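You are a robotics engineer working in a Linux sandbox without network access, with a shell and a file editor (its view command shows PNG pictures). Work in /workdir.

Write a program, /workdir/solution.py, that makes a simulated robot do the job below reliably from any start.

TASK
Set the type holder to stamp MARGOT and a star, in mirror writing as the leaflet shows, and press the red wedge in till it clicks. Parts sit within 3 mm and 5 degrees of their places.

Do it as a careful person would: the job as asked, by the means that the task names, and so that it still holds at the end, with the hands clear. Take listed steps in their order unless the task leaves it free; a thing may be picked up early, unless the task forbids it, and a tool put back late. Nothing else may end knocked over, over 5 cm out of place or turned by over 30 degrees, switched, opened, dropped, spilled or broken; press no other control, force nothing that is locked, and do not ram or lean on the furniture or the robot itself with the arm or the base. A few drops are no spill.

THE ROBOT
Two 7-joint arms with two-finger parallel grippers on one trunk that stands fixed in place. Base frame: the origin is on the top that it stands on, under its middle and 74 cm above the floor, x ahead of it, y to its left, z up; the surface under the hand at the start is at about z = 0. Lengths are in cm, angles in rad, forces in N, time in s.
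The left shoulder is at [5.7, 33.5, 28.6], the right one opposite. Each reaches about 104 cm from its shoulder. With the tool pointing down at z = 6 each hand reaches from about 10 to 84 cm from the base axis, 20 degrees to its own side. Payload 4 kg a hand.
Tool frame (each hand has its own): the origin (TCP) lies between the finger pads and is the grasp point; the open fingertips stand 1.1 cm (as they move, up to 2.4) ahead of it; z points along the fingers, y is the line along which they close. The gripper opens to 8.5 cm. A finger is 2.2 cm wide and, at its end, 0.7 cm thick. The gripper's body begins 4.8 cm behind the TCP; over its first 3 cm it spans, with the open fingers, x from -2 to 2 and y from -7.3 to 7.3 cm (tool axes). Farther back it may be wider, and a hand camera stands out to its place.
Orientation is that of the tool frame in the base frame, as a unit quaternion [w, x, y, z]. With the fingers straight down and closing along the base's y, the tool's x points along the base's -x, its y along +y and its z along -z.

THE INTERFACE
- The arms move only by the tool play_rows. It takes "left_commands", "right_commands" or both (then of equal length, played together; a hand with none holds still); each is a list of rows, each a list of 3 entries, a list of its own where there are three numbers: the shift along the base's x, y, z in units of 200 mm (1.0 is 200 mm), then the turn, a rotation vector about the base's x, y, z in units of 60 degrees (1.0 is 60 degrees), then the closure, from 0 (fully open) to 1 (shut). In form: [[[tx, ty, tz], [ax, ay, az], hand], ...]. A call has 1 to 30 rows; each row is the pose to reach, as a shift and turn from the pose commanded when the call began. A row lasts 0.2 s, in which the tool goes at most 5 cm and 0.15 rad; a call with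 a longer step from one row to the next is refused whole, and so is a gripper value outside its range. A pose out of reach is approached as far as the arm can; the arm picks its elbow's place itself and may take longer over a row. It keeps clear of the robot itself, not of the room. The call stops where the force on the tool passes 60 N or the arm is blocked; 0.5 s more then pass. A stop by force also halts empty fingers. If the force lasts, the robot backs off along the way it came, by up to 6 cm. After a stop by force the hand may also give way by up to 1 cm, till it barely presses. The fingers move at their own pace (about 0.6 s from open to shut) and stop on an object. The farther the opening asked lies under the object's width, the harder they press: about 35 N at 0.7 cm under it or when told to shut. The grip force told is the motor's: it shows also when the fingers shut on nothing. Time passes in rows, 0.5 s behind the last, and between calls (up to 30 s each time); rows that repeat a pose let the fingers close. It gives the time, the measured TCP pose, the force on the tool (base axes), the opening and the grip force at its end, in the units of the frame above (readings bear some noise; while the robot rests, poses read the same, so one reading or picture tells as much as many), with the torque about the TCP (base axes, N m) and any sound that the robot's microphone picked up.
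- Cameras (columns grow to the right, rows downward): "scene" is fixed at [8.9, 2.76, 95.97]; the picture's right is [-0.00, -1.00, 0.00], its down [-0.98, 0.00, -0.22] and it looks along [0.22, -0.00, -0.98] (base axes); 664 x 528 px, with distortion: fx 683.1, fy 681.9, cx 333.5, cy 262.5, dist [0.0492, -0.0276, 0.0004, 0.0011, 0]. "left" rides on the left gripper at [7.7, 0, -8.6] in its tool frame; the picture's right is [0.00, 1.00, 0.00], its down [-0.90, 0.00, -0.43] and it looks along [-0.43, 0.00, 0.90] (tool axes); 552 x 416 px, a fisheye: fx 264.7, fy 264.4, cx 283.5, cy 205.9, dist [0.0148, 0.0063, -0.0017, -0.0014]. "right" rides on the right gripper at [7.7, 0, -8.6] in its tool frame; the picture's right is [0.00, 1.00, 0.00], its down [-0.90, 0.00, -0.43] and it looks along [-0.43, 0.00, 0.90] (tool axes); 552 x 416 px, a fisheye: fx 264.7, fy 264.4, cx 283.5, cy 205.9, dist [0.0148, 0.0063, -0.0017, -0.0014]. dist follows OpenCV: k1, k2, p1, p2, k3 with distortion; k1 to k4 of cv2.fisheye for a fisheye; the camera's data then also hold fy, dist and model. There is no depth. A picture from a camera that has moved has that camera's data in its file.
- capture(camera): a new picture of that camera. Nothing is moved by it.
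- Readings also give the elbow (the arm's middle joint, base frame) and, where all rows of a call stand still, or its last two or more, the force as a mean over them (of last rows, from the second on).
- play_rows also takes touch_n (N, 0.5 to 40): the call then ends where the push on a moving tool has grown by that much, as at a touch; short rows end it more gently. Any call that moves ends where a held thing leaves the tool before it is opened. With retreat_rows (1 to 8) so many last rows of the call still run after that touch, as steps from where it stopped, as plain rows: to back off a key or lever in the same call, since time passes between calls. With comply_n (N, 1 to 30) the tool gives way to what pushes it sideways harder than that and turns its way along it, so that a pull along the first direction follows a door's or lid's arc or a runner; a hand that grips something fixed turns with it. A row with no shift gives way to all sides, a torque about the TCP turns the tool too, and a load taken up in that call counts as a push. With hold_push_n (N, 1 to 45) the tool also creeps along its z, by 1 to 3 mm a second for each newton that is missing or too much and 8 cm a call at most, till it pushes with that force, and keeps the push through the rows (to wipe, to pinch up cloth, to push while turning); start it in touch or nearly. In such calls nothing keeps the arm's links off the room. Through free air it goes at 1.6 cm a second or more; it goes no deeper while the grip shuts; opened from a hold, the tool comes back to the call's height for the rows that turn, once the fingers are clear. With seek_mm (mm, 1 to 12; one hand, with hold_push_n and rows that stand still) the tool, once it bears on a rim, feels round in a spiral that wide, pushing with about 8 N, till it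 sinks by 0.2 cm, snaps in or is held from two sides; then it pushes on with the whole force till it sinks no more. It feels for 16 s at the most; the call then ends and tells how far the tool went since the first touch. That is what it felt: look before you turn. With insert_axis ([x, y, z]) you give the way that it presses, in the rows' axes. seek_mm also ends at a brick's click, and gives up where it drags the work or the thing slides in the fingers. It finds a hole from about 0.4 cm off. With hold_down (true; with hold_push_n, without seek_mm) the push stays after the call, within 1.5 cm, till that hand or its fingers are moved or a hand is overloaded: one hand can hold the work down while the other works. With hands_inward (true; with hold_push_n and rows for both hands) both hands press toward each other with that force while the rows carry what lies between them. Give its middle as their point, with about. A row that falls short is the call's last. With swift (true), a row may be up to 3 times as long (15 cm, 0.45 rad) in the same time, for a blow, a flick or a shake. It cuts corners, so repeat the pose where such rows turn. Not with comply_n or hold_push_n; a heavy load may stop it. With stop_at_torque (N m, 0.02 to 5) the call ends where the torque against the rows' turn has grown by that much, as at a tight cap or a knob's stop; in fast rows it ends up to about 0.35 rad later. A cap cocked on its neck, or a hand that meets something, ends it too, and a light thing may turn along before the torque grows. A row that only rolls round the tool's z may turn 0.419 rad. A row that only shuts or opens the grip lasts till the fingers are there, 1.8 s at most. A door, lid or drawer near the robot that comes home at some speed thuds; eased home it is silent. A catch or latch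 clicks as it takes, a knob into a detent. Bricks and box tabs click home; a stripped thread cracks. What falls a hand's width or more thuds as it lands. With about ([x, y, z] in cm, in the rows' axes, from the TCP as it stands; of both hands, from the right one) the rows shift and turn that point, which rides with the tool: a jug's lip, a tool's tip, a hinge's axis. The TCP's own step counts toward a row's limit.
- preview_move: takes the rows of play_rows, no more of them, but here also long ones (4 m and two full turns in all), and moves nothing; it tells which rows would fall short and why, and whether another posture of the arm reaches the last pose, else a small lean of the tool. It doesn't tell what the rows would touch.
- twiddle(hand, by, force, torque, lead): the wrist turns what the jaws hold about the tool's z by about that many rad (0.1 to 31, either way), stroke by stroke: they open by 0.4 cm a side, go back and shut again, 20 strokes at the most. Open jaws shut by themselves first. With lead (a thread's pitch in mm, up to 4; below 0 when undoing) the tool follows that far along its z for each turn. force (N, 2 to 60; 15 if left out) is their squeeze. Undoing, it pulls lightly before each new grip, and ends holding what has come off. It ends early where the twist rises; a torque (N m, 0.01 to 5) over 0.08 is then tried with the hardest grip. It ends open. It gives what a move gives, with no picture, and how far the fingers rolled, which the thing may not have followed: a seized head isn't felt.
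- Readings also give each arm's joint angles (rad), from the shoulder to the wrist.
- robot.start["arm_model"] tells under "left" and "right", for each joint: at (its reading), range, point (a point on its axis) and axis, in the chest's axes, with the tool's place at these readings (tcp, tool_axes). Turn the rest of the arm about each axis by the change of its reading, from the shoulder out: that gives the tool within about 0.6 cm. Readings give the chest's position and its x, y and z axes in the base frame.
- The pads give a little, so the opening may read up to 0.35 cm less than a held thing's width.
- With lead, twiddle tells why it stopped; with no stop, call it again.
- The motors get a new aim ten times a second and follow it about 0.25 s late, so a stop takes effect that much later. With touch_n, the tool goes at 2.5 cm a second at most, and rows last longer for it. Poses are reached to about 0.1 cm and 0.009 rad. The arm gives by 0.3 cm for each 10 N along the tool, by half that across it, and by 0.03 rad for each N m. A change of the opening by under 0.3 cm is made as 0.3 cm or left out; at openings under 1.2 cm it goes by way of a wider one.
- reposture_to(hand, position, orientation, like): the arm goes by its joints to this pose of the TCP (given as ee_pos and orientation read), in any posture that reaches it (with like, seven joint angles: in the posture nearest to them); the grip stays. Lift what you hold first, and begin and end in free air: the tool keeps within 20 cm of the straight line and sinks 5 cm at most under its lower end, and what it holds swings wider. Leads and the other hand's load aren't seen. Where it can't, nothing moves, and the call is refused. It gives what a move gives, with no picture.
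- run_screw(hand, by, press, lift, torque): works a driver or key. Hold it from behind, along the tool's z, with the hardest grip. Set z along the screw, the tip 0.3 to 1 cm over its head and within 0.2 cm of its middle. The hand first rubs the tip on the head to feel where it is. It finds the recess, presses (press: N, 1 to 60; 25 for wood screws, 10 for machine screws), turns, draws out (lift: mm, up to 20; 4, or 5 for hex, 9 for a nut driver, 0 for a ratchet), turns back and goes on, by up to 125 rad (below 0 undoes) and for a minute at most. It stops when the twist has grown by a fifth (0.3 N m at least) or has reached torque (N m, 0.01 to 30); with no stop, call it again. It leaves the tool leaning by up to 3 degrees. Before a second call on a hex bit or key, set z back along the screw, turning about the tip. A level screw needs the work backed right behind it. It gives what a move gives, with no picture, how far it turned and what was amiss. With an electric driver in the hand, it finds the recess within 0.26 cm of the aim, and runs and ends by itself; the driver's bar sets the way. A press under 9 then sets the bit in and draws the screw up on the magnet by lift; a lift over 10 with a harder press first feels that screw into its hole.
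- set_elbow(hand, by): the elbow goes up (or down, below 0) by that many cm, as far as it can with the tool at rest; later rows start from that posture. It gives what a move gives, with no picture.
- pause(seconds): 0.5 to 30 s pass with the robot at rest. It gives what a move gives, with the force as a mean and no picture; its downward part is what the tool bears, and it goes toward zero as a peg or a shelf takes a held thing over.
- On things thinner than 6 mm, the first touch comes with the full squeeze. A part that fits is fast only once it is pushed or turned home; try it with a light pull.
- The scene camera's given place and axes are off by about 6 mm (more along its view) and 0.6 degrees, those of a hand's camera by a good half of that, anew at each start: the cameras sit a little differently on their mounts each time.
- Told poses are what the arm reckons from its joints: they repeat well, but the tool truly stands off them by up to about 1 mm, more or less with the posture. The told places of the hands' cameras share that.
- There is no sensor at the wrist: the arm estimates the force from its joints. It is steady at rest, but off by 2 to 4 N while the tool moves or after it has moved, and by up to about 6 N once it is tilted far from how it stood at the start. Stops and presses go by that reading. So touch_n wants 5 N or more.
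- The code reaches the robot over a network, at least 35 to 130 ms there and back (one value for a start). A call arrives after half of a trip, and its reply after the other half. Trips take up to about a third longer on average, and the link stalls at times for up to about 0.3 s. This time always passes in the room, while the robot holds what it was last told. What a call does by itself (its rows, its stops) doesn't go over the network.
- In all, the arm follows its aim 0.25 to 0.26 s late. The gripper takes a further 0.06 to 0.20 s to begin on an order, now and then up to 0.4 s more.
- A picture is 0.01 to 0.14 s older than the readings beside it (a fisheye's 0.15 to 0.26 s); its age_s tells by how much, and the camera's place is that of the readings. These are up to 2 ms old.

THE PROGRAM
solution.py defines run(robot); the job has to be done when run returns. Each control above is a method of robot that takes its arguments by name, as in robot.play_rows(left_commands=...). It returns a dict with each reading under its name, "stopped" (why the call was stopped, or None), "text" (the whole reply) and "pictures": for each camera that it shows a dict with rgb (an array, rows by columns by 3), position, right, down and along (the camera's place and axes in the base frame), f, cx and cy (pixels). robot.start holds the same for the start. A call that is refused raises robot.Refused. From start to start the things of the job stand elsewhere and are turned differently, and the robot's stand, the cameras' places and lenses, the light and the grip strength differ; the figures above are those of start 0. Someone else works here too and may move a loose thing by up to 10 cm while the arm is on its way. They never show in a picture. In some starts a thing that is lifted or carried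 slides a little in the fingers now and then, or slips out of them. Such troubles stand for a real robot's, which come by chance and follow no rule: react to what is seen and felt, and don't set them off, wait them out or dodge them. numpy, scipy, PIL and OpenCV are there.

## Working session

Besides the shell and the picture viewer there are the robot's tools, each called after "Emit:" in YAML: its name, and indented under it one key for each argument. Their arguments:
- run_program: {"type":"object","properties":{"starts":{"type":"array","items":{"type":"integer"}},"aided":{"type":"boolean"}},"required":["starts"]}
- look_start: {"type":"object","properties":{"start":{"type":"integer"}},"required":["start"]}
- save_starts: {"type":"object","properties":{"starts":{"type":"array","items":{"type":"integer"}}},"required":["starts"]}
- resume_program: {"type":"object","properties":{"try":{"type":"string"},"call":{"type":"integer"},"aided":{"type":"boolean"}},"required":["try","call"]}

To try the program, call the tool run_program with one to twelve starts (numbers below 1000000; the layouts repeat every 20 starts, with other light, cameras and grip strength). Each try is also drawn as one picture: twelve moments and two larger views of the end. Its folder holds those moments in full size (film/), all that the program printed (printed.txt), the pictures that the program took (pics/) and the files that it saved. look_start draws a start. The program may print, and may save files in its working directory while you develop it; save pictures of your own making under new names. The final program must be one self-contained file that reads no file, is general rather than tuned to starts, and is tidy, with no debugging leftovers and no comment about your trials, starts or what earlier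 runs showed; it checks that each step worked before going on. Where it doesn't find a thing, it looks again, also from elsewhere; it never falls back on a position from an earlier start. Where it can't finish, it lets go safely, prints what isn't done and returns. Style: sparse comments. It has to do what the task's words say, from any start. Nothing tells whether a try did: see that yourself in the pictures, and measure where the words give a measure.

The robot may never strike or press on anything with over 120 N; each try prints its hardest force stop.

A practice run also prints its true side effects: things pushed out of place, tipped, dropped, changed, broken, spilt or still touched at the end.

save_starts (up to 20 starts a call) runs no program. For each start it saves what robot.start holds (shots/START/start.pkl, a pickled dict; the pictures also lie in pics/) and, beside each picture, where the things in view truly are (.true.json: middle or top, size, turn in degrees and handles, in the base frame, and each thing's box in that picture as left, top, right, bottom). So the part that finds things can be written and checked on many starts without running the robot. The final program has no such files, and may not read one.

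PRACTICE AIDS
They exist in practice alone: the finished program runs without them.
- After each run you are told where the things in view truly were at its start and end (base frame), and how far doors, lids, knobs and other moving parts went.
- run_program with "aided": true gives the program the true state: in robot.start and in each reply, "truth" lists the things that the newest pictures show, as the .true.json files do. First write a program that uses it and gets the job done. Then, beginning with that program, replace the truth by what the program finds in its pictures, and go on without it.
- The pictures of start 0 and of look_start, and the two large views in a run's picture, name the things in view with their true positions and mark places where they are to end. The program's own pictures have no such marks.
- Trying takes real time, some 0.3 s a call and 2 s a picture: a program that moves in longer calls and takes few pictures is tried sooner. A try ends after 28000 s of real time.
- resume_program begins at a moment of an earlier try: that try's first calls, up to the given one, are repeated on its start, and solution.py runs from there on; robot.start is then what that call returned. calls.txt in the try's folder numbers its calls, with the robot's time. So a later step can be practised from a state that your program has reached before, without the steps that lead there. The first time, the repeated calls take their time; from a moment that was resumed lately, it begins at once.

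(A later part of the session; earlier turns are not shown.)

```bash
cd /workdir/src; cat g_move.py h_table.py
```

```text
def glide(start, goal, step=4.5, long_way=False, via=None):
    """Rows from start to goal; the roll about the tool's z may go the long way round."""
    swing = np.cross(start.R[:, 2], goal.R[:, 2])
    swing = unit(swing) * np.arctan2(np.linalg.norm(swing), start.R[:, 2] @ goal.R[:, 2])
    roll = bearing((turn(swing) @ start.R).T @ goal.R[:, 0])
    roll -= long_way * np.copysign(2 * np.pi, roll)
    via = (start.p + goal.p) / 2 if via is None else via
    length = 2 * max(np.linalg.norm(via - start.p), np.linalg.norm(goal.p - via))
    count = int(np.ceil(max(length / step, np.hypot(np.linalg.norm(swing), roll) / 0.14, 1)))
    return [Pose((1 - s) ** 2 * start.p + 2 * s * (1 - s) * via + s * s * goal.p,
                 turn(s * swing) @ start.R @ turn(s * roll * Z)) for s in np.arange(1, count + 1) / count]


def through(poses, step=4.5):
    return [row for a, b in zip(poses, poses[1:]) for row in glide(a, b, step)]


class Arm:
    def __init__(self, robot, side):
        self.robot, self.side = robot, side
        self.chain = Chain(robot.start, side)
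        self.camera = Camera(robot.start['pictures'][side])
        self.outward = np.sign(self.chain.points[1, 1])
        self.closure, self.load, self.heard, self.refused = 0.0, None, [], []
        self.parking, self.parked, self.calibrated = None, False, False
        self.read(robot.start)
        self.aim = self.pose

    def read(self, reply):
        w, x, y, z = reply[self.side + '_orientation']
        self.pose = Pose(np.array(reply[self.side + '_ee_pos']), Rotation.from_quat([x, y, z, w]).as_matrix())
        self.q = np.array(reply[self.side + '_joint angles'])
        self.opening, self.squeeze = reply[self.side + '_opening'], reply[self.side + '_finger_force']
        self.push = reply[self.side + '_ft_force'][2]
        if reply.get('heard'):
            self.heard.append(str(reply['heard']))

    @property
    def heading(self):
        return bearing(np.cross(self.pose.R[:, 1], Z))

    @property
    def holds(self):
        return self.opening > STROKE * (1 - self.closure) + 0.4 and self.squeeze > 8

    @property
    def clicked(self):
        return 'snap' in ' '.join(self.heard).split('pop')[-1]

    def body(self):
        return self.chain.body(self.q, self.opening)

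    def play(self, poses, give=0.8, **options):
        """Runs the rows; returns why they ended early, or None."""
        for first in range(0, len(poses), 30):
            some = poses[first:first + 30]
            rows = [[((pose.p - self.aim.p) / 20).tolist(), (turn_between(self.aim.R, pose.R) * 3 / np.pi).tolist(),
                     self.closure] for pose in some]
            reply = self.robot.play_rows(**{self.side + '_commands': rows}, **options)
            self.read(reply)
            self.aim = some[-1]
            short = 'out of reach' in reply['text'] or np.linalg.norm(self.pose.p - self.aim.p) > give
            if reply['stopped'] or short:
                self.aim = self.pose
                return reply['stopped'] or 'a row fell short'
        return None

    def move(self, goal, step=4.5, rest=0, give=0.8):
        stop = self.play(glide(self.aim, goal, step) + [goal] * rest, give)
        if stop:
            raise Blocked(stop)

    def feel(self, goal, step, force=7):
        """Moves toward goal until it touches something; returns whether it did."""
        stop = self.play(glide(self.aim, goal, step), touch_n=force)
        if stop and 'force' not in stop:
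            raise Blocked(stop)
        return bool(stop)

    def repose(self, q):
        p, R, _, _ = self.chain.forward(q[None])
        x, y, z, w = Rotation.from_matrix(R[0]).as_quat().tolist()
        try:
            reply = self.robot.reposture_to(hand=self.side, position=p[0].tolist(), orientation=[w, x, y, z],
                                            like=q.tolist())
        except self.robot.Refused as refusal:
            self.refused.append(np.r_[self.q, q])
            return str(refusal)
        self.read(reply)
        self.aim = self.pose
        return reply['stopped'] or (None if np.abs(self.q - q).max() < 0.15 else 'another posture was taken')

    def set_jaws(self, opening):
        self.closure = float(np.clip(1 - opening / STROKE, 0, 1))

    def jaws(self, opening, give=0.8):
        self.set_jaws(opening)
        self.play([self.aim], give)


# A pose to arrive at and those to follow from there, with the jaws' opening and the boxes to miss on them.
Visit = namedtuple('Visit', 'poses opening boxes')


class Planner:
    """Finds ways on which an arm keeps off the room, the rest of the robot and the things on the table."""
    HUB = np.array([30.0, 0, 0])

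    def __init__(self, room):
        self.room = room

    def gaps(self, arm, q, opening, boxes, other, load=None):
        hand = hand_balls(opening)
        if load is not None:
            hand = np.vstack([hand, [*load.grip.inverse().p, 1.7]])
        centres, radii = arm.chain.balls(q, hand)
        links = len(Chain.LINKS)
        gaps = np.minimum(self.room.wall_gap(centres) - 1.2, self.room.leaflet_gap(centres) - 0.6)
        gaps = np.minimum(gaps, centres[..., 2] - np.where(np.arange(len(radii)) < links, 6, 0.1))
        for balls, margin, first in ((MAST, 0.6, 0), (other, 2.0, 0), (arm.chain.column, 0.3, 2)):
            square = (centres ** 2).sum(-1)[..., None] - 2 * centres @ balls[:, :3].T + (balls[:, :3] ** 2).sum(-1)
            nearest = (np.sqrt(np.abs(square)) - balls[:, 3]).min(-1) - margin
            gaps[:, first:] = np.minimum(gaps, nearest)[:, first:]
        upper_arm = np.linalg.norm(centres[:, links:, None] - centres[:, None, :4], axis=-1).min(-1) - 6.5
        gaps[:, links:] = np.minimum(gaps[:, links:], upper_arm)
        low = centres[..., 2] - radii < 7
        for pose, size in boxes:
            gaps[low] = np.minimum(gaps[low], box_gaps(pose, size, centres[low]))
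        return gaps - radii

    def follow(self, arm, q, rows, scene, excuse=0.0):
        """Where postures q end after the rows, and whether they get there unharmed."""
        track, fine = [q], np.ones(len(q), bool)
        for pose in rows:
            q, error = arm.chain.toward(q, pose, 3)
            fine &= (error < 2e-3) & (np.abs(q - track[-1]).max(1) < 0.4)
            fine &= arm.chain.comfortable(q) | ~arm.chain.comfortable(track[0]) & (len(track) < 4)
            if not fine.any():
                return q, fine
            track.append(q)
        track = np.stack(track, 1)[fine]
        track = np.concatenate([track, (track[:, 1:] + track[:, :-1]) / 2], 1)
        clear = self.gaps(arm, track.reshape(-1, 7), *scene) >= excuse
        fine[fine] = clear.reshape(len(track), -1).all(1)
        return q, fine

    def serves(self, arm, q, visit, other, excuse=0.0):
        return self.follow(arm, q, through(visit.poses, 1.5), (visit.opening, visit.boxes, other), excuse)[1]

    def postures(self, arm, visit, other, near):
        """Postures from which the visit works, the nearest first."""
        if np.linalg.norm(visit.poses[0].at(-31 * Z) - arm.chain.points[1]) > 73:
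            return np.zeros((0, 7))
        q = arm.chain.postures(visit.poses[0], near)
        if len(q):
            q = q[self.gaps(arm, q, visit.opening, visit.boxes, other).min(1) >= 0]
        if len(q):
            q = q[self.serves(arm, q, visit, other)]
        return q[np.argsort(effort(q, near))]

    def strain(self, arm, q, other):
        """Grows as the arm's links come near anything."""
        return max(4 - self.gaps(arm, q[None], 3.4, [], other)[0, :len(Chain.LINKS)].min(), 0) / 2

    def route(self, arm, visit, boxes, other):
        """Legs to the visit: lists of rows, or postures to take by the joints."""
        scene = (arm.opening if arm.load else visit.opening, boxes, other, arm.load)
        excuse = np.minimum(self.gaps(arm, arm.q[None], *scene) - 0.1, 0)
        start, goal = arm.aim, visit.poses[0]
        ways = []
        for height, long_way, hub in product((0, 13, 22, 34), (False, True), (False, True)):
            a, b = start.raised_to(height), goal.raised_to(height)
            across = glide(a, b, long_way=long_way, via=self.HUB + (a.p + b.p) / 2 * Z if hub else None)
            ways.append(corner(start, a) + across + corner(b, goal))
        for rows in sorted(ways, key=len):
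            q, fine = self.follow(arm, arm.q[None], rows, scene, excuse)
            if fine[0] and self.serves(arm, q, visit, other)[0]:
                return [rows]
        for height in (15, 26, 11, 36, 0):
            legs = self.route_by_joints(arm, visit, height, scene, excuse)
            if legs:
                return legs
        raise Blocked('there is no free way')

    def route_by_joints(self, arm, visit, height, scene, excuse):
        goal, other = visit.poses[0], scene[2]
        up, down = corner(arm.aim, arm.aim.raised_to(height)), corner(goal.raised_to(height), goal)
        start, fine = self.follow(arm, arm.q[None], up, scene, excuse)
        if not fine[0]:
            start, up = arm.q[None], []
        ends = self.postures(arm, Visit([goal.raised_to(height)] + visit.poses, *visit[1:]), other, start[0])
        if not len(ends):
            return None
        room_left = np.minimum(self.gaps(arm, ends, *scene)[:, :len(Chain.LINKS)].min(1), 4)
        ends = ends[np.argsort(effort(ends, start[0]) - 0.15 * room_left)][:8]
        for end in ends:
            if self.swings(arm, start[0], end, scene, excuse):
                return [up, end, down]
        stops = []
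        for _ in range(10):
            place = RNG.uniform([20, -20, 20], [42, 20, 45]) + 12 * arm.outward * Y
            stops += list(arm.chain.postures(Pose(place, hand_axes(RNG.uniform(0, 2 * np.pi))), start[0])[::6])
        pairs = sorted(product(stops, ends[:4]), key=lambda pair: effort(pair[0], start[0]) + effort(*pair))
        for stop, end in pairs[:150]:
            if self.swings(arm, stop, end, scene, 0) and self.swings(arm, start[0], stop, scene, excuse):
                return [up, stop, end, down]
        return None

    def swings(self, arm, start, end, scene, excuse):
        """Whether the straight way in joint angles is free, and one that reposture_to will take."""
        if any(np.abs(np.r_[start, end] - pair).max() < 0.3 for pair in arm.refused):
            return False
        q = np.linspace(start, end, int(np.abs(end - start).max() / 0.05) + 2)
        p = arm.chain.forward(q)[0]
        if np.linalg.norm(p - np.linspace(p[0], p[-1], len(p)), axis=1).max() > 16 or \
                p[:, 2].min() < min(p[0, 2], p[-1, 2]) - 3.5:
            return False
        return bool(np.all(self.gaps(arm, q, *scene) >= excuse))


def corner(start, end):
    return [start] + glide(start, end) + [end] if np.linalg.norm(end.p - start.p) > 0.01 else []


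def effort(q, start):
    change = np.abs(q - start)
    return change.max(-1) + 0.2 * change.sum(-1)


def row_length(count):
    return sum(SIZE[name][0] for name in ROW[:count])


def slot(index, gap=0.0):
    """The place of the row's part number index, in the holder's frame."""
    size = SIZE[ROW[index]]
    along = POCKET if ROW[index] == 'wedge' else row_length(index) + size[0] / 2 + gap
    return flat_pose(along, 0, FLOOR + size[2] / 2, 0)


def apart(a, b):
    return float(np.linalg.norm((a - b)[:2]))


class Table:
    """What the pictures have told so far: the loose parts, the holder, and how the hands' cameras really sit."""

    def __init__(self, room):
        self.room, self.things, self.holder = room, [], None
        self.seen = np.zeros(room.grid.shape[:2])
        self.sightings, self.doubted = [], []
        self.filled, self.heading, self.lost = 0, None, None

    def named(self, name):
        things = [thing for thing in self.things if thing.name == name]
        centre = self.holder.pose.p if self.holder else Planner.HUB
        return sorted(things, key=lambda thing: apart(thing.pose.p, centre) - 6 * min(thing.detail, 10))

    def missing(self):
        wanted = ROW[self.filled:]
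        names = {name for name in wanted if len(self.named(name)) < wanted.count(name)}
        return names | ({'holder'} if self.holder is None else set())

    def on_holder(self, view, point):
        if self.holder is None:
            return False
        x, y, _ = self.holder.pose.inverse().at(view.at_height(point, 2.6))
        on_handle = np.abs(self.holder.pose.inverse().at(view.at_height(point, 1.3))[:2] + [6, 0]) < [5.5, 1.3]
        return -4 < x < CHANNEL + 1.2 and abs(y) < HALF_WIDTH + 0.3 or on_handle.all()

    def take_in(self, view, holder=False):
        """Updates the things from a picture and returns those that it shows."""
        if holder or self.holder is None:
            found = find_holder(view, self.room, self.heading)
            if found and (self.holder is None or found.detail > 0.7 * self.holder.detail
                          or apart(found.pose.p, self.holder.pose.p) > 2):
                self.holder = found
                self.things = [thing for thing in self.things if not self.on_holder(view, thing.pose.p)]
        grid = self.room.grid + 2 * Z
        shown = view.shows(grid) & self.room.in_sight(view.eye.p, grid)
        self.seen = np.maximum(self.seen, view.detail(grid) * (morph(np.uint8(shown), cv2.MORPH_ERODE, 9) > 0))
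        news = [new for new in find_types(view, self.room) + find_blocks(view, self.room, self.lost)
                if not self.on_holder(view, new.pose.p)]
        shown = [thing for thing in (self.merge(view, new) for new in news) if thing]
        for thing in shown:
            if thing.readable and thing.detail > 6 and thing.rating > 0.9:
                self.things = [other for other in self.things if other.name != thing.name or other in shown]
        self.adjust_cameras()
        return shown

    def merge(self, view, new):
        if new.detail < 10 and any(name == new.name and apart(new.pose.p, p) < 2 for name, p in self.doubted):
            return None
        old = next((thing for thing in self.things if apart(thing.pose.p, new.pose.p) < 1.6), None)
        if old and (old.name, old.readable) != (new.name, new.readable):
            bare_brass = new.name in TYPE_WIDTH and not new.readable
            if old.detail > new.detail or bare_brass and old.readable and old.name != new.name:
                return None
            self.things.remove(old)
            old = None
        if old is None:
            self.things.append(new)
        elif new.detail > 0.85 * old.detail and not old.studied:
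            old.pose, old.rating, old.detail = new.pose, new.rating, new.detail
        if new.readable and new.detail > 5:
            mark = new.pose.at(SIZE[new.name][2] / 2 * Z + STAR_MIDDLE * (new.name == 'star'))
            self.sightings.append(((old or new).mark, view, view.eye.inverse().at(mark)))
        return old or new

    def forget(self, thing):
        if thing in self.things:
            self.things.remove(thing)

    def doubt(self, thing):
        self.forget(thing)
        self.doubted.append((thing.name, thing.pose.p))

    def count_in(self):
        self.filled, self.heading, self.lost = self.filled + 1, bearing(self.holder.pose.R[:, 0]), None

    def adjust_cameras(self):
        """Corrects the cameras' mounts so that all sightings of each unmoved type agree."""
        if not self.sightings:
            return
        first, blocks, seen_at, sigmas = {}, [], [], []

        def columns(key, sigma):
            if key not in first:
                first[key] = len(sigmas)
                sigmas.extend(sigma)
            return slice(first[key], first[key] + len(sigma))

        for mark, view, local in self.sightings:
            ray = view.told.R @ local
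            ray *= (2.5 - view.told.p[2]) / ray[2]
            flatten = (np.eye(3) - np.outer(ray, Z) / ray[2])[:2]
            effect = np.hstack([flatten @ view.told.R, flatten @ np.cross(view.told.R.T, ray).T])
            blocks.append([(columns(id(view.mount), [0.3] * 3 + [0.005] * 3), effect),
                           (columns(view, [0.04] * 3 + [0.0012] * 3), effect), (columns(mark, [1e3] * 2), -np.eye(2))])
            seen_at.append((view.told.p + ray)[:2])
        A = np.zeros((len(blocks), 2, len(sigmas)))
        for row, entries in zip(A, blocks):
            for where, block in entries:
                row[:, where] = block
        seen_at, weights = np.array(seen_at), np.full(len(A), 1 / 0.05)
        for _ in range(4):
            weighted = (A * weights[:, None, None]).reshape(-1, len(sigmas))
            x = np.linalg.solve(weighted.T @ weighted + np.diag(np.array(sigmas) ** -2.0),
                                -weighted.T @ (seen_at * weights[:, None]).ravel())
            weights = 1 / np.hypot(0.05, 0.7 * np.linalg.norm(A @ x + seen_at, axis=1))
        for _, view, _ in self.sightings:
            view.mount[:] = x[columns(id(view.mount), [0] * 6)]

    def boxes(self, margin, but=None, holder=True):
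        boxes = [(thing.pose, SIZE[thing.name]) for thing in self.things if thing is not but]
        if holder and self.holder:
            row = row_length(self.filled)
            for middle, size in (((CHANNEL / 2, 0, 1), (CHANNEL + 2 * END_WALL, 2 * HALF_WIDTH, RIM)),
                                 ((-6, 0, 1.1), (10.5, 1.9, 2.2)), ((row / 2, 0, 1.65), (row, 2.2, 3.3 * (row > 0)))):
                boxes.append((self.holder.pose @ flat_pose(*middle, 0), np.array(size)))
        return [(pose, size + 2 * margin) for pose, size in boxes]

    def free_spots(self, thing):
        """Well-seen places with room around them, the nearest first."""
        spots = np.vstack([thing.pose.p * [1, 1, 0], level_grid(20, 44, -24, 25, 3, 0).reshape(-1, 3)])
        cells = np.clip(((spots - self.room.grid[0, 0]) / self.room.PITCH).astype(int)[:, :2], 0,
                        np.array(self.seen.shape) - 1)
        room = np.min([box_gaps(pose, size, spots + Z) for pose, size in self.boxes(0, thing)] +
                      [self.room.leaflet_gap(spots) - 4], 0)
        spots = spots[(room > 4) & (self.seen[tuple(cells.T)] > 4)]
        return spots[np.argsort(np.linalg.norm(spots - thing.pose.p, axis=1))]
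```

```bash
cd /workdir/src; cat d_room.py e_fit.py
```

```text
def box_gaps(pose, size, points):
    outside = np.abs((points - pose.p) @ pose.R) - size / 2
    return np.linalg.norm(np.maximum(outside, 0), axis=-1) + np.minimum(outside.max(-1), 0)


class Room:
    """The walls beside and behind the table and the leaflets that lean on it, as pictures show them."""
    PITCH, WALL_GAP, LEAN, LEAFLET_TOP = 0.5, 3.2, 0.5, 27.0

    def __init__(self):
        self.grid = level_grid(-10, 90, -80, 80, self.PITCH, 0)
        self.free = self.grid[..., 0] < 30
        self.wood = np.zeros_like(self.free)
        self.votes = np.zeros(self.free.shape)

    def add(self, view):
        shown = view.shows(self.grid) & (view.detail(self.grid) > 1.5)
        red, green, blue = np.moveaxis(view.colours(self.grid), -1, 0)
        wood = shown & (red > 1.7 * blue) & (green > 0.67 * red) & (green < 0.9 * red) & (red > 45)
        wood = morph(wood.astype(np.uint8), cv2.MORPH_OPEN, 7) > 0
        if wood.sum() < 200:
            return
        paper = ((blue > 1.45 * np.median(blue[wood])) | ~shown).astype(np.uint8)
        paper = morph(morph(paper, cv2.MORPH_CLOSE, 5), cv2.MORPH_OPEN, 15)
        self.free |= (paper == 0) & (morph(wood.astype(np.uint8), cv2.MORPH_CLOSE, 15) > 0)
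        self.votes += shown * np.where(paper, -1, 1)
        self.wood |= wood & (self.grid[..., 0] > 15)

    def find_walls(self):
        if not self.wood.any():
            raise Trouble('the table is not to be seen')
        x, y, _ = self.grid[self.wood].T
        self.right, self.back = y.min() - self.WALL_GAP, x.max() + self.WALL_GAP

    def find_leaflets(self):
        blocked = ~self.free & (self.votes <= 0) & (self.grid[..., 1] > self.right + self.WALL_GAP + 2)
        blocked = np.logical_or.accumulate(morph(blocked.astype(np.uint8), cv2.MORPH_OPEN, 9) > 0, 0)
        self.gaps = (ndimage.distance_transform_edt(~blocked) - ndimage.distance_transform_edt(blocked)) * self.PITCH

    def leaflet_gap(self, points):
        x, y, z = np.moveaxis(points - self.grid[0, 0], -1, 0)
        cells = np.array([x - self.LEAN * np.minimum(z, self.LEAFLET_TOP), y]) / self.PITCH
        beside = ndimage.map_coordinates(self.gaps, cells.reshape(2, -1), order=1, mode='nearest')
        return np.maximum(0.9 * beside.reshape(z.shape), z - self.LEAFLET_TOP)

    def wall_gap(self, points):
        return np.minimum(points[..., 1] - self.right, self.back - points[..., 0])

    def in_sight(self, eye, points):
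        """Whether no leaflet covers these points, seen from eye."""
        shown = self.leaflet_gap(points) > -0.5
        for z in (5, 10, 15, 20, 26):
            if z < eye[2]:
                share = (z - points[..., 2:]) / (eye[2] - points[..., 2:])
                shown &= self.leaflet_gap(points + share * (eye - points)) > 0
        return shown


def arc(x, y, rx, ry, start, end):
    angles = np.radians(np.linspace(start, end, 20))
    return list(zip(x + rx * np.cos(angles), y + ry * np.sin(angles)))


# The mirrored letters' centre lines on the types' faces.
TALL, STAR_MIDDLE = 0.665, np.array([0, -0.088, 0])
STROKES = dict(
    T=[[(-0.385, TALL), (0.385, TALL)], [(0, TALL), (0, -TALL)]],
    O=[arc(0, 0, 0.695, TALL, 0, 360)],
    G=[arc(0, 0, 0.535, TALL, 134, -160) + [(-0.53, -0.06), (-0.06, -0.06)]],
    R=[[(0.47, -TALL), (0.47, TALL)] + arc(0.01, 0.303, 0.44, 0.362, 90, 270) + [(0.47, -0.06)],
       [(-0.01, -0.06), (-0.47, -TALL)]],
    A=[[(-0.615, -TALL), (0, TALL), (0.615, -TALL)], [(-0.4, -0.27), (0.4, -0.27)]],
    M=[[(-0.815, -TALL), (-0.815, TALL), (0, -0.335), (0.815, TALL), (0.815, -TALL)]],
    K=[[(0.47, -TALL), (0.47, TALL)], [(0.47, -0.1), (-0.47, TALL)], [(0.12, 0.15), (-0.47, -TALL)]],
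    L=[[(0.315, TALL), (0.315, -TALL), (-0.315, -TALL)]])


def draw_glyph(name):
    image = np.zeros((301, 301), np.uint8)
    if name == 'star':
        angles = np.pi / 2 + np.arange(10) * np.pi / 5
        outline = np.tile([0.92, 0.38], 5)[:, None] * np.c_[np.cos(angles), np.sin(angles)] + STAR_MIDDLE[:2]
        cv2.fillPoly(image, [(150.5 + 100 * outline).astype(np.int32)], 1)
    else:
        cv2.polylines(image, [(150.5 + 100 * np.array(line)).astype(np.int32) for line in STROKES[name]], False, 1, 29)
    return cv2.GaussianBlur(image.astype(np.float32), (0, 0), 7)


GLYPHS = {name: draw_glyph(name) for name in TYPE_WIDTH}


def ink(name, points):
    return ndimage.map_coordinates(GLYPHS[name], 150 + 100 * points[:, 1::-1].T, order=1)


def brightness(colours):
    return colours[..., 0] + colours[..., 1]


def glyph_probe(name):
    """Points on a type's face, and the function that rates their colours."""
    half = SIZE[name] / 2
    face = level_grid(0.12 - half[0], half[0] - 0.1, -0.98, 1, 0.098, half[2]).reshape(-1, 3)
    pattern = ink(name, face)
    pattern = unit(pattern - pattern.mean())

    def rate(colours):
        values = brightness(colours)
        return unit(values - values.mean(1, keepdims=True)) @ pattern

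    return face, rate


def straddles(view, pose, edges):
    """Pairs of points on both sides of the edges, about a pixel away; the first lies left of its edge."""
    edges = np.array(edges, float)
    along = edges[:, 1] - edges[:, 0]
    points = edges[:, :1] + np.linspace(0.12, 0.88, 7)[:, None] * along[:, None]
    rays = pose.inverse().at(view.eye.p) - points
    aside = unit(np.cross(rays, along[:, None])) * np.linalg.norm(rays, axis=-1, keepdims=True) / view.picture['f']
    return np.stack([points + aside, points - aside], 2)


def faces_of(name):
    """The quadrilaterals that bound a part's body. The wedge's foot is chamfered all round."""
    x, y, z = SIZE[name] / 2
    rings = [(x, y, -z), (x, y, z - RELIEF * (name in TYPE_WIDTH))]
    if name == 'wedge':
        rings = [(x - 0.16, y - 0.15, -z), (x, y, 0.26 - z), (x, y, z + 0.05)]
    rings = np.array(rings)[:, None] * [(1, 1, 1), (-1, 1, 1), (-1, -1, 1), (1, -1, 1)]
    sides = [(low[i - 1], low[i], high[i], high[i - 1]) for low, high in zip(rings, rings[1:]) for i in range(4)]
    return np.array([rings[0, ::-1], rings[-1], *sides])


def edge_probe(view, faces, pose):
    """Points beside the edges of those faces that show, and the function that rates the steps in colour."""
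    edges = np.stack([faces, np.roll(faces, -1, 1)], 2)
    along = edges[:, :, 1] - edges[:, :, 0]
    facing = np.sum(np.cross(along[:, 0], along[:, 1]) * (pose.inverse().at(view.eye.p) - faces[:, 0]), 1) > 0
    edges = np.unique(np.sort(edges[facing[:, None] & (np.linalg.norm(along, axis=-1) > 0.5)], 1), axis=0)
    weights = np.sqrt(np.linalg.norm(edges[:, 1] - edges[:, 0], axis=1))

    def rate(colours):
        steps = np.linalg.norm((colours[..., 0, :] - colours[..., 1, :]).mean(2), axis=-1)
        return np.sqrt(steps + 4) @ weights / weights.sum() - 2

    return straddles(view, pose, edges), rate


def body_probe(view, name, pose):
    return edge_probe(view, faces_of(name), pose)


class Likeness:
    """Compares a picture with a drawing of a part's body, each face in the plain colour that suits it best."""
    REDNESS = np.array([[1, -1.4, 0.4], [0.1, 0.1, 0.1]]).T

    def __init__(self, view, name, pose):
        self.view, self.faces = view, faces_of(name)
        corners = view.pixels(pose.at(self.faces)).reshape(-1, 2)
        low = np.clip(corners.min(0) - 7, 0, np.array(view.clear.shape[::-1]) - 2).astype(int)
        high = np.maximum(corners.max(0) + 8, low + 2).astype(int)
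        window = np.s_[low[1]:high[1], low[0]:high[0]]
        image = view.rgb[window] @ (self.REDNESS if name == 'wedge' else np.eye(3))
        outline = cv2.convexHull(np.int32(corners.round() - low))
        outside = cv2.fillConvexPoly(np.ones(image.shape[:2], np.uint8), outline, 0)
        away = ndimage.distance_transform_edt(outside) - ndimage.distance_transform_edt(1 - outside)
        around = (away > 2.5)[..., None] * np.ones(image.shape)
        colour, weight = (sum(cv2.GaussianBlur(layer, (0, 0), size) / size ** 4 for size in (1.5, 4, 12))
                          for layer in (image * around, around))
        used = (away < 4.5) & (view.clear[window] > 0)
        self.behind, self.image = (colour / (weight + 1e-12))[used], image[used]
        self.pixels, self.border = np.argwhere(used)[:, ::-1] + low, np.abs(away[used] + 2.5) < 1

    def misfit(self, pose, blur):
        quads = self.view.pixels(pose.at(self.faces))
        inward = unit((np.roll(quads, -1, 1) - quads)[..., ::-1] * [1, -1]) / blur
        sides = np.tanh(inward @ self.pixels.T - np.sum(inward * quads, -1, keepdims=True)) / 2
        cover = np.maximum(sides[:, :2] + sides[:, 2:], 0).prod(1)
        cover = np.vstack([cover, cover.sum(0)])
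        rest = self.image - (1 - cover[-1:].T) * self.behind
        return (rest - cover.T @ np.linalg.solve(cover @ cover.T + 0.5 * np.eye(len(cover)), cover @ rest)).ravel()

    def fit(self, pose, spread, axes=np.eye(3)):
        """The best pose nearby, and its rating: how far the outline stands out from the misfit."""
        if self.border.sum() < 20:
            return pose, 0.0
        free = np.diag([*spread, 0.3])[np.flatnonzero([*spread, 1])]

        def moved(x):
            move = x @ free
            return Pose(pose.p + axes @ move[:3], turn(axes @ move[3:6]) @ pose.R), 1.5 * np.exp(move[6])

        x, steps = np.zeros(len(free)), np.eye(len(free))
        misfit = self.misfit(*moved(x))
        for _ in range(6):
            J = np.array([self.misfit(*moved(x + 0.03 * step)) - misfit for step in steps]) / 0.03
            prior = 20 * np.mean(misfit ** 2) + 1e-6
            x = x - np.clip(np.linalg.solve(J @ J.T + prior * steps, J @ misfit + prior * x), -1, 1)
            misfit = self.misfit(*moved(x))
        contrast = np.median(np.mean((self.image - self.behind)[self.border] ** 2, 1))
        return moved(x)[0], float(np.log((contrast + 1) / (np.mean(misfit ** 2) + 1)))


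def holder_edges(view, pose):
    """The pieces of the rim's outline that show, run so that the metal lies to the left, and which are ends."""
    marks = np.linspace(-END_WALL, CHANNEL + END_WALL, 13)
    outline = [(x, -HALF_WIDTH) for x in marks] + [(marks[-1], y) for y in (-0.7, 0.7)]
    outline += [(x, HALF_WIDTH) for x in marks[::-1]] + [(marks[0], y) for y in (0.7, -0.7)]
    outline = np.c_[outline, np.full(len(outline), RIM)]
    following = np.roll(outline, -1, 0)
    pairs = straddles(view, pose, np.stack([outline, following], 1))
    shown = view.shows(pose.at(pairs)).all((1, 2))
    return pairs[shown], (outline[:, 0] == following[:, 0])[shown]


def rate_rim(colours):
    steps = (colours[..., 0, 2] - colours[..., 1, 2]).mean(2)
    return (np.sqrt(np.maximum(steps, -4) + 4) - 2).mean(1)


def fit(view, pose, probe, spread, axes=np.eye(3), rounds=8, first=500):
    """The best-rated pose nearby, and its rating. spread: three shifts and three turns, in axes."""
    points, rate = probe
    if not len(points):
        return pose, 0.0
    offsets = (points.reshape(-1, 3) @ pose.R.T).astype(np.float32)

    def rating(moves):
        turns = turn(moves[:, 3:] @ axes.T).astype(np.float32)
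        placed = (pose.p + moves[:, :3] @ axes.T)[:, None] + offsets @ turns.transpose(0, 2, 1)
        return rate(view.colours(placed).reshape(len(moves), *points.shape))

    spread = np.array(spread, float)
    best, shape = np.zeros(6), np.diag(spread)
    for count in [first] + [120] * (rounds - 1):
        moves = best + RNG.standard_normal((count, len(shape))) @ shape
        moves[0] = best
        ratings = rating(moves)
        order = np.argsort(-ratings)
        best = moves[order[0]]
        shape = np.vstack([0.3 * shape, (moves[order[1:12]] - best) / 4])
    return Pose(pose.p + axes @ best[:3], turn(axes @ best[3:]) @ pose.R), float(ratings.max())


def on_level(shift, yaw):
    return [shift, shift, 0, 0, 0, yaw]


def fit_likeness(likeness, pose):
    """The height is left free, since the camera's is not exact, and then put right along the line of sight."""
    found, rating = likeness.fit(pose, [0.2, 0.2, 0.3, 0, 0, 0.08])
    return Pose(likeness.view.at_height(found.p, pose.p[2]), found.R), rating


def fit_body(view, name, pose, shift, yaw):
    pose, _ = fit(view, pose, body_probe(view, name, pose), on_level(shift, yaw), rounds=5)
    pose, rating = fit_likeness(Likeness(view, name, pose), pose)
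    points, rate = body_probe(view, name, pose)
    return pose, rating + float(rate(view.colours(pose.at(points)[None]))[0]) / 2


def fit_holder(view, pose, shift):
    """The holder's pose, how well its sides or its ends match (the worse), and how many edges show."""
    for scale in (shift, 0.05):
        pairs, ends = holder_edges(view, pose)
        if ends.sum() < 2 or (~ends).sum() < 2:
            return pose, 0.0, 0
        middle = Pose(pairs[~ends, ..., 0].mean() * X, np.eye(3))
        pose, sides = fit(view, pose @ middle, (pairs[~ends] - middle.p, rate_rim), [0, scale, 0, 0, 0, scale / 10],
                          pose.R, rounds=6, first=300)
        pose, end = fit(view, pose @ middle.inverse(), (pairs[ends], rate_rim), [scale, 0, 0, 0, 0, 0], pose.R,
                        rounds=2, first=100)
    return pose, min(sides, 1.5 * end), len(pairs)


def fingers_middle(view, hand, opening):
    """Where along the tool's y the middle between the two grey finger faces appears."""
    across = np.arange(-320, 321) / 100
    faces = np.array([[(1.1, y, z) for y in across] for z in np.linspace(-1, 1.2, 14)])
    profile = np.log(view.colours(hand.at(faces)).sum(-1).mean(0) + 5)
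    rise = np.r_[np.zeros(4), profile[8:] - profile[:-8], np.zeros(4)]
    middle, inner = np.meshgrid(np.arange(280, 361), round(50 * opening) + np.arange(2, 20))
    outer = inner + 53
    score = rise[middle + inner] - rise[middle - inner] + rise[middle - outer] - rise[middle + outer]
    return across[middle.flat[score.argmax()]]
```

```bash
cd /workdir/src; cat f_find.py; cd ../dev; cat debug.py build.py all.sh
```

```text
class Thing:
    def __init__(self, name, pose, rating=0.0, detail=0.0):
        self.name, self.pose, self.rating, self.detail = name, pose, rating, detail
        self.mark, self.studied = object(), False

    @property
    def upright(self):
        return self.pose.R[2, 2] > 0.9

    @property
    def readable(self):
        return self.upright and self.name in TYPE_WIDTH


class GlyphBank:
    """All glyphs at all turns, for normalised correlation with square patches."""
    PITCH, REACH = 0.125, 10

    def __init__(self):
        edge = (self.REACH + 0.5) * self.PITCH
        patch = level_grid(-self.REACH * self.PITCH, edge, -self.REACH * self.PITCH, edge, self.PITCH, 0).reshape(-1, 3)
        self.kinds = list(product(TYPE_WIDTH, np.radians(np.arange(0, 360, 10))))
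        masks, patterns = [], []
        for name, yaw in self.kinds:
            face = patch @ turn(yaw * Z)
            mask, pattern = np.all(np.abs(face) < SIZE[name] / 2 - 0.08, 1), ink(name, face)
            masks.append(mask)
            patterns.append(unit(mask * (pattern - pattern[mask].mean())))
        self.masks, self.patterns = np.float32(masks).T, np.float32(patterns).T

    def match(self, patches):
        spread = patches ** 2 @ self.masks - (patches @ self.masks) ** 2 / self.masks.sum(0)
        return patches @ self.patterns / np.sqrt(spread + 100 * self.masks.sum(0))


BANK = GlyphBank()


class Map:
    """A picture laid flat at one height."""

    def __init__(self, view, room, pitch, z):
        x, y, height = view.eye.p
        reach = height + 14
        self.view, self.pitch = view, pitch
        self.grid = level_grid(max(x - reach, -6), min(x + reach, room.back - 3), max(y - reach, room.right + 2),
                               min(y + reach, 46), pitch, z)
        self.rgb = view.colours(self.grid)
        in_sight = room.in_sight(view.eye.p, self.grid[::4, ::4]).repeat(4, 0).repeat(4, 1)
        self.usable = view.shows(self.grid) & in_sight[:len(self.grid), :self.grid.shape[1]]

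    def blobs(self, mask, least, most):
        count, labels, stats, _ = cv2.connectedComponentsWithStats((mask & self.usable).astype(np.uint8))
        return [self.grid[labels == i] for i in range(1, count) if least < stats[i, 4] * self.pitch ** 2 < most]


def find_types(view, room, z=2.5):
    flat = Map(view, room, BANK.PITCH, z)
    light = brightness(flat.rgb)
    strokes = morph(light, cv2.MORPH_TOPHAT, 9) / (light + 20) * (flat.rgb[..., 0] > 1.25 * flat.rgb[..., 2])
    whole = morph(flat.usable.astype(np.uint8), cv2.MORPH_ERODE, 17) > 0
    cells = np.argwhere((cv2.blur(np.float32(strokes > 0.2), (13, 13)) > 0.14) & whole & (view.detail(flat.grid) > 4))
    if not len(cells):
        return []
    side = 2 * BANK.REACH + 1
    patches = np.lib.stride_tricks.sliding_window_view(np.pad(light, BANK.REACH, 'edge'), (side, side))
    ratings = np.vstack([BANK.match(patches[tuple(some.T)].reshape(len(some), -1))
                         for some in np.array_split(cells, len(cells) // 4000 + 1)])
    places, best, found = flat.grid[tuple(cells.T)], ratings.max(1), []
    while best.max() > 0.7:
        i = best.argmax()
        distance = np.linalg.norm(places - places[i], axis=1)
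        best[distance < 1.5] = 0
        near = np.flatnonzero(distance < 0.5)
        by_name = ratings[near].reshape(len(near), len(TYPE_WIDTH), -1)
        rivals = []
        for n in np.argsort(-by_name.max((0, 2)))[:2]:
            cell, k = np.unravel_index(by_name[:, n].argmax(), by_name[:, n].shape)
            name, yaw = BANK.kinds[n * by_name.shape[2] + k]
            pose = flat_pose(*places[near[cell], :2], z - SIZE[name][2] / 2, yaw)
            if not rivals or by_name[cell, n, k] > rivals[0].rating - 0.2:
                pose, rating = fit(view, pose, glyph_probe(name), on_level(0.05, 0.06), rounds=4)
                rivals.append(Thing(name, pose, rating, view.detail(places[i])))
        found.append(max(rivals, key=lambda thing: thing.rating))
    return [thing for thing in found if thing.rating > 0.84]


def resting_poses(name, yaw):
    """The ways of resting that look different, if no glyph is to be seen on top."""
    turns = [turn(np.pi * Y * (name in TYPE_WIDTH)), turn(-np.pi / 2 * Y)] + [turn(np.pi / 2 * X)] * (name != 'spacer')
    return [Pose(extent(name, R)[2] / 2 * Z, turn(yaw * Z) @ R) for R in turns]


def has_colour(name, colours):
    red, green, blue = np.moveaxis(colours, -1, 0)
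    if name == 'spacer':
        return blue > 0.76 * red
    if name == 'wedge':
        return (red > 1.35 * green) & (blue > 0.68 * green) & (red > 40)
    return (red > 0.95 * green) & (green > 60) & (blue < np.where(red > 240, 0.8, 0.43) * green)


def top_has_colour(view, name, pose):
    top = pose.p + extent(name, pose.R)[2] / 2 * Z
    return has_colour(name, view.colours(top + level_grid(-0.3, 0.4, -0.3, 0.4, 0.15, 0)).mean((0, 1)))


def is_block(view, name, pose, rating):
    return rating > (4.8 if name in TYPE_WIDTH else 5.6) and top_has_colour(view, name, pose)


def fit_block(view, name, blob):
    """The resting pose that suits the picture best, at a patch of the part's colour."""
    centre = blob.mean(0)
    guesses = []
    for yaw in np.radians(np.arange(0, 180, 15)):
        for pose in resting_poses(name, yaw):
            pose = Pose(view.at_height(centre, 1.4 * pose.p[2]) * [1, 1, 0] + pose.p, pose.R)
            guesses.append(fit(view, pose, body_probe(view, name, pose), on_level(0.3, 0.08), rounds=1, first=150))
    guesses.sort(key=lambda guess: -guess[1])
    pose, rating = max((fit_body(view, name, pose, 0.1, 0.08) for pose, _ in guesses[:5]), key=lambda f: f[1])
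    return Thing(name, pose, rating, view.detail(pose.p))


def find_blocks(view, room, lost=None):
    """Spacers, the wedge, and bare brass, which is taken for the lost type."""
    flat = Map(view, room, 0.2, 1.6)
    blue = flat.rgb[..., 2]
    found = []
    for name, least, most in [('spacer', 1.3, 11), ('wedge', 3, 16)] + [(lost, 1.8, 13)] * (lost in TYPE_WIDTH):
        mask = has_colour(name, flat.rgb) & (view.detail(flat.grid) > 3.5)
        if name == 'spacer':
            mask &= blue > 1.5 * np.median(blue[flat.usable])
        for blob in flat.blobs(morph(np.uint8(mask), cv2.MORPH_OPEN, 3) > 0, least, most):
            corners = blob.mean(0) + 1.5 * np.array([[X, -X, Y, -Y]])
            if np.ptp(blob, axis=0).max() < 5.5 and view.shows(corners).all():
                found.append(fit_block(view, name, blob))
    return [thing for thing in found if is_block(view, thing.name, thing.pose, thing.rating)]


def shows_handle(view, pose):
    strips = pose.at([[(x, y, 1.3) for x in np.arange(-10, -3.5, 0.5)] for y in (0, 2.2, -2.2)])
    red, green, _ = np.moveaxis(view.colours(strips), -1, 0)
    redness = red / np.maximum(green, 1)
    return np.mean((redness[0] > np.maximum(1.38, 1.15 * redness[1:].mean(0))) & view.shows(strips)[0]) > 0.35


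def find_holder(view, room, heading=None):
    """The handle tells which way the holder points, unless its heading is roughly known."""
    flat = Map(view, room, 0.4, RIM)
    red, green, blue = np.moveaxis(flat.rgb, -1, 0)
    metal = np.float32(np.clip(blue / np.median(blue[flat.usable]) - 1.1, 0, 0.5) * 2 * flat.usable)
    brown = np.float32((red > 1.42 * green) & (red < 2.4 * green) & flat.usable)
    around = level_grid(-20, 20.1, -20, 20.1, 0.4, 0)
    guesses = []
    for yaw in np.radians(np.arange(0, 360, 5)) if heading is None else heading + np.radians(np.arange(-60, 61, 5)):
        u, v = np.moveaxis((around @ turn(yaw * Z))[..., :2], -1, 0)
        beyond = np.maximum(np.abs(u) - CHANNEL / 2 - END_WALL, np.abs(v) - HALF_WIDTH)
        rim, skirt = (beyond > -0.9) & (beyond < 0), (beyond > 0.5) & (beyond < 1.8)
        handle = (u > -19.4) & (u < -12) & (np.abs(v) < 0.8)
        score = sum(cv2.filter2D(image, -1, np.float32(kernel), borderType=cv2.BORDER_CONSTANT) for image, kernel in
                    ((metal, rim / rim.sum() - skirt / skirt.sum()), (brown, 0.5 * handle / handle.sum())))
        x, y, _ = flat.grid.reshape(-1, 3)[score.argmax()]
        guesses.append((score.max(), flat_pose(x, y, 0, yaw) @ Pose(-CHANNEL / 2 * X, np.eye(3))))
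    pose, rating, edges = fit_holder(view, max(guesses, key=lambda guess: guess[0])[1], 0.2)
    if rating > 4 and (edges >= 12 and shows_handle(view, pose) or edges >= 22 and heading is not None):
        return Thing('holder', pose, rating, edges * view.detail(pose.at(CHANNEL / 2 * X)))
    return None


def square_up(view, name, pose):
    """The star's and the O's glyphs don't tell how their bodies are turned; the bodies' edges do."""
    if name not in ('star', 'O'):
        return pose
    middle = Pose(STAR_MIDDLE * (name == 'star'), np.eye(3))
    turns = np.arange(5) * 0.4 * np.pi if name == 'star' else np.radians(np.arange(0, 180, 4))
    rated = []
    for angle in turns:
        guess = pose @ middle @ flat_pose(0, 0, 0, angle) @ middle.inverse()
        rated.append(fit(view, guess, body_probe(view, name, guess), on_level(0.004, 0.015), rounds=1, first=20))
    return max(rated, key=lambda f: f[1])[0]


def best_end(view, pose, margin):
    """The wedge's pose, or its reverse if that puts the chamfered foot where the picture shows it."""
    likeness = Likeness(view, 'wedge', pose)
    pose, rating = fit_likeness(likeness, pose)
    reverse, rival = fit_likeness(likeness, Pose(pose.p, pose.R @ turn(np.pi * Y)))
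    return reverse if rival > rating + margin else pose


def fit_gripped(view, pose, hand):
    """The middle of the wedge that still stands on the table between the closed jaws."""
    return Likeness(view, 'wedge', pose).fit(pose, [0.2, 0.1, 0, 0, 0, 0], hand.R)[0].p


def level_axes(pose):
    return [sign * axis for axis in pose.R.T[np.abs(pose.R[2]) < 0.5] for sign in (1, -1)]


def rested(name, pose, R):
    return Pose(pose.p * [1, 1, 0] + extent(name, R)[2] / 2 * Z, R)


def read_side(view, name, pose):
    """A tumbled type's pose, if its face is one of the sides that the picture shows."""
    found = []
    for way, roll in product(level_axes(pose), np.arange(4) * np.pi / 2):
        if unit(view.eye.p - pose.p) @ way > 0.25:
            guess = rested(name, pose, turn(bearing(way) * Z) @ turn(np.pi / 2 * Y) @ turn(roll * Z))
            guess, body = fit_body(view, name, guess, 0.15, 0.04)
            _, rating = fit(view, guess, glyph_probe(name), on_level(0.08, 0.03), rounds=4)
            if rating > 0.7:
                found.append((rating + 0.05 * body, guess))
    return max(found, key=lambda each: each[0])[1] if found else None


def stands_at(view, name, place):
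    """Whether the part's top shows at its place in the holder."""
    probe = glyph_probe(name) if name in TYPE_WIDTH else edge_probe(view, faces_of(name)[1:2], place)
    pose, rating = fit(view, place, probe, [0.2, 0.04, 0, 0, 0, 0.02], place.R)
    if name in TYPE_WIDTH:
        return rating > 0.78 and apart(pose.p, place.p) < 0.5
    return rating > 4.5 and apart(pose.p, place.p) < 0.5 and top_has_colour(view, name, pose)


import pickle as _pickle, time as _time, traceback as _tb
np.set_printoptions(precision=2, suppress=True, linewidth=200)
_plain_run = run
_file = open('trace.txt', 'w')
_print = print


def print(*a):
    _print(*a, file=_file, flush=True)
    if isinstance(a[0], str) and not a[0].startswith(' '):
        _print(*[str(x)[:300 if 'Traceback' not in a[0] else 3000] for x in a])


def _nm(t):
    n = t['name'].replace('letter ', '').replace(' type', '').replace('blank ', '').replace('locking ', '').replace('type ', '')
    return n.upper() if len(n) == 1 else n


class _Spy:
    def __init__(s, robot):
        s.robot, s.start, s.Refused, s.log, s.n, s.pic = robot, robot.start, robot.Refused, [], 0, 0
        s.truth, s.clock = robot.start.get('truth') or [], 0
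        s.keep('start', {}, robot.start)

    def keep(s, name, k, r):
        r = dict(r)
        r['pictures'] = {c: dict(p, rgb=cv2.imencode('.png', p['rgb'])[1]) for c, p in (r.get('pictures') or {}).items()}
        s.log.append((name, k, r))

    def __getattr__(s, name):
        def call(**k):
            s.n += 1
            try:
                r = getattr(s.robot, name)(**k)
            except s.Refused as e:
                print(f'      [{s.n}] REFUSED {name} {e}')
                s.log.append((name, k, str(e)))
                raise
            s.keep(name, k, r)
            s.clock = r.get('clock', s.clock)
            if name == 'capture':
                s.pic += 1
                s.truth = r.get('truth') or []
            a = k.get('hand') or ('left' if k.get('left_commands') else 'right')
            if name != 'capture' and (r['stopped'] and 'as was asked' not in r['stopped'] or r.get('heard') or 'out of reach' in r['text'] or name == 'reposture_to'):
                print(f'      [{s.n}] {name} {a} stop={r["stopped"]} heard={r.get("heard")} at {r[a + "_ee_pos"]} F {r[a + "_ft_force"]} open {r[a + "_opening"]}',
                      r['text'][:300] if 'out of reach' in r['text'] else '')
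            return r
        return call


def _describe(x):
    if isinstance(x, Arm): return x.side
    if isinstance(x, Thing): return f'{x.name}@{x.pose.p}/{np.degrees(bearing(x.pose.R[:, 0])):.0f}{"" if x.upright else " lying"} r{x.rating:.2f}'
    if isinstance(x, Pose): return f'{x.p}'
    if isinstance(x, tuple): return '(' + ' '.join(map(_describe, x)) + ')'
    if isinstance(x, float): return f'{x:.2f}'
    if isinstance(x, (int, str, bool, np.bool_)) or x is None or isinstance(x, np.ndarray) and x.size < 8: return str(x)
    return '.'


def _trace(spy):
    def wrap(name):
        f = getattr(Job, name)

        def g(self, *a, **k):
            n, t = spy.n, _time.process_time()
            try:
                r = f(self, *a, **k)
            except Trouble as e:
                print(f'  {spy.clock:.0f}s [{n}-{spy.n}] p{spy.pic} {name}', *map(_describe, a), '!!', e)
                raise
            extra = ''
            for x in a:
                if isinstance(x, Thing) and spy.truth and name in ('inspect', 'study'):
                    tr = min(spy.truth, key=lambda tr: apart(np.array(tr['centre']), x.pose.p))
                    extra += f' truth {_nm(tr)} d{x.pose.p - tr["centre"]} yaw {tr["yaw"]} tilt {tr["tilt"]}'
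            if name in ('in_place', 'track_holder', 'check_row') and self.table.holder:
                for tr in spy.truth:
                    if _nm(tr) == 'holder':
                        H = flat_pose(*tr['centre'][:2], 0, np.radians(tr['yaw'])) @ Pose(-3.35 * X, np.eye(3))
                        e = H.inverse() @ self.table.holder.pose
                        extra += f' holder err {e.p[:2]} {np.degrees(bearing(e.R[:, 0])):.1f}'
                        if name != 'track_holder':
                            row = sorted((tuple(H.inverse().at(u['centre']).round(2).tolist()), _nm(u), (u['yaw'] - tr['yaw'] + 180) % 360 - 180, u['tilt']) for u in spy.truth if _nm(u) in SIZE)
                            extra += ' ' + ' '.join(f'{n}{p}{y:.0f}/{ti}' for p, n, y, ti in [u for u in row if -1 < u[0][0] < 18 and abs(u[0][1]) < 2.5][-2:])
            if name == 'calibrate':
                extra += f' mount {a[0].camera.mount[:3]} {np.degrees(a[0].camera.mount[3:])}'
            if name in ('get_bearings', 'search'):
                extra += ' ' + ' '.join(t.name for t in self.table.things) + f' missing {self.table.missing()}'
            print(f'  {spy.clock:.0f}s [{n}-{spy.n}] p{spy.pic} {name}', *map(_describe, a), '->', _describe(r), extra,
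                  f'cpu {_time.process_time() - t:.1f}' if _time.process_time() - t > 3 else '')
            return r
        setattr(Job, name, g)
    for name in ('get_bearings search look_from calibrate inspect study park choose grab put_down track_holder measure_held lower_into '
                 'press in_place find_face').split():
        if hasattr(Job, name):
            wrap(name)


def run(robot):
    spy, t = _Spy(robot), _time.time()
    _trace(spy)
    try:
        _plain_run(spy)
    except Exception:
        print(_tb.format_exc())
    print(f'clock {spy.clock:.0f} calls {spy.n} pics {spy.pic} real {_time.time() - t:.0f}')
    _pickle.dump(spy.log, open('log.pkl', 'wb'))
import glob,sys
src=''.join(open(f).read() for f in sorted(glob.glob('/workdir/src/[a-z]_*.py')))
open('/workdir/dev/sol.py','w').write(src)
if len(sys.argv)>1:
    extra=open('/workdir/dev/debug.py').read() if sys.argv[1]=='debug' else ''
    open('/workdir/solution.py','w').write(src+extra)
#!/bin/bash
# all.sh [mock options]
cd /workdir/dev; python3 build.py
python3 mock.py 0 2 4 6 8 10 12 14 16 18 "$@" > /tmp/ma.txt 2>&1 &
python3 mock.py 1 3 5 7 9 11 13 15 17 19 "$@" > /tmp/mb.txt 2>&1; wait
cat /tmp/ma.txt /tmp/mb.txt | grep -v -E '^(=== |The row is set)' | cut -c1-200
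```

```bash
cd /workdir/dev; cp -r ../src /tmp/src_016; time ./all.sh 2>&1 | tail -40
```

```text
RESULT 0 OK clock 258 calls 181 pics 39 reposes 0 cpu 29 hits 0
RESULT 2 OK clock 286 calls 200 pics 40 reposes 5 cpu 29 hits 0
G: there is no free way
G: there is no free way
RESULT 4 OK clock 572 calls 318 pics 50 reposes 23 cpu 46 hits 0
RESULT 6 OK clock 406 calls 241 pics 46 reposes 7 cpu 37 hits 0
RESULT 8 OK clock 322 calls 211 pics 44 reposes 1 cpu 30 hits 0
RESULT 10 OK clock 312 calls 198 pics 44 reposes 2 cpu 30 hits 0
RESULT 12 OK clock 262 calls 183 pics 39 reposes 0 cpu 27 hits 0
wedge: there is no free way
Not set: wedge (the wedge could not be set).
RESULT 14 FAIL [('wedge', array([-7.53, -6.09, -1.2 ]), array([-0.  , -0.99,  0.  ]))] False clock 528 calls 424 pics 75 reposes 0 cpu 62 hits 0
RESULT 16 OK clock 370 calls 227 pics 43 reposes 9 cpu 39 hits 0
wedge: the holder does not stay put
wedge: the holder does not stay put
wedge: the holder does not stay put
wedge: the holder does not stay put
wedge: the holder does not stay put
wedge: the holder does not stay put
wedge: the holder does not stay put
Not set: wedge (the wedge could not be set).
RESULT 18 FAIL [('wedge', array([-18.26,  -6.73,  -0.8 ]), array([-1., -1.,  1.]))] False clock 663 calls 543 pics 181 reposes 9 cpu 128 hits 0
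wedge: there is no free way
wedge: there is no free way
wedge: there is no free way
RESULT 1 OK clock 410 calls 272 pics 52 reposes 4 cpu 44 hits 0
RESULT 3 OK clock 408 calls 241 pics 45 reposes 7 cpu 37 hits 0
RESULT 5 OK clock 342 calls 212 pics 42 reposes 8 cpu 30 hits 0
RESULT 7 OK clock 315 calls 207 pics 42 reposes 6 cpu 25 hits 0
RESULT 9 OK clock 345 calls 207 pics 43 reposes 2 cpu 30 hits 0
RESULT 11 OK clock 384 calls 250 pics 47 reposes 8 cpu 41 hits 0
RESULT 13 OK clock 293 calls 191 pics 40 reposes 5 cpu 32 hits 0
RESULT 15 OK clock 346 calls 213 pics 44 reposes 6 cpu 34 hits 0
RESULT 17 OK clock 326 calls 207 pics 42 reposes 2 cpu 34 hits 0
RESULT 19 OK clock 290 calls 205 pics 44 reposes 5 cpu 32 hits 0
real	7m37.419s
user	12m51.991s
sys	0m15.468s
```

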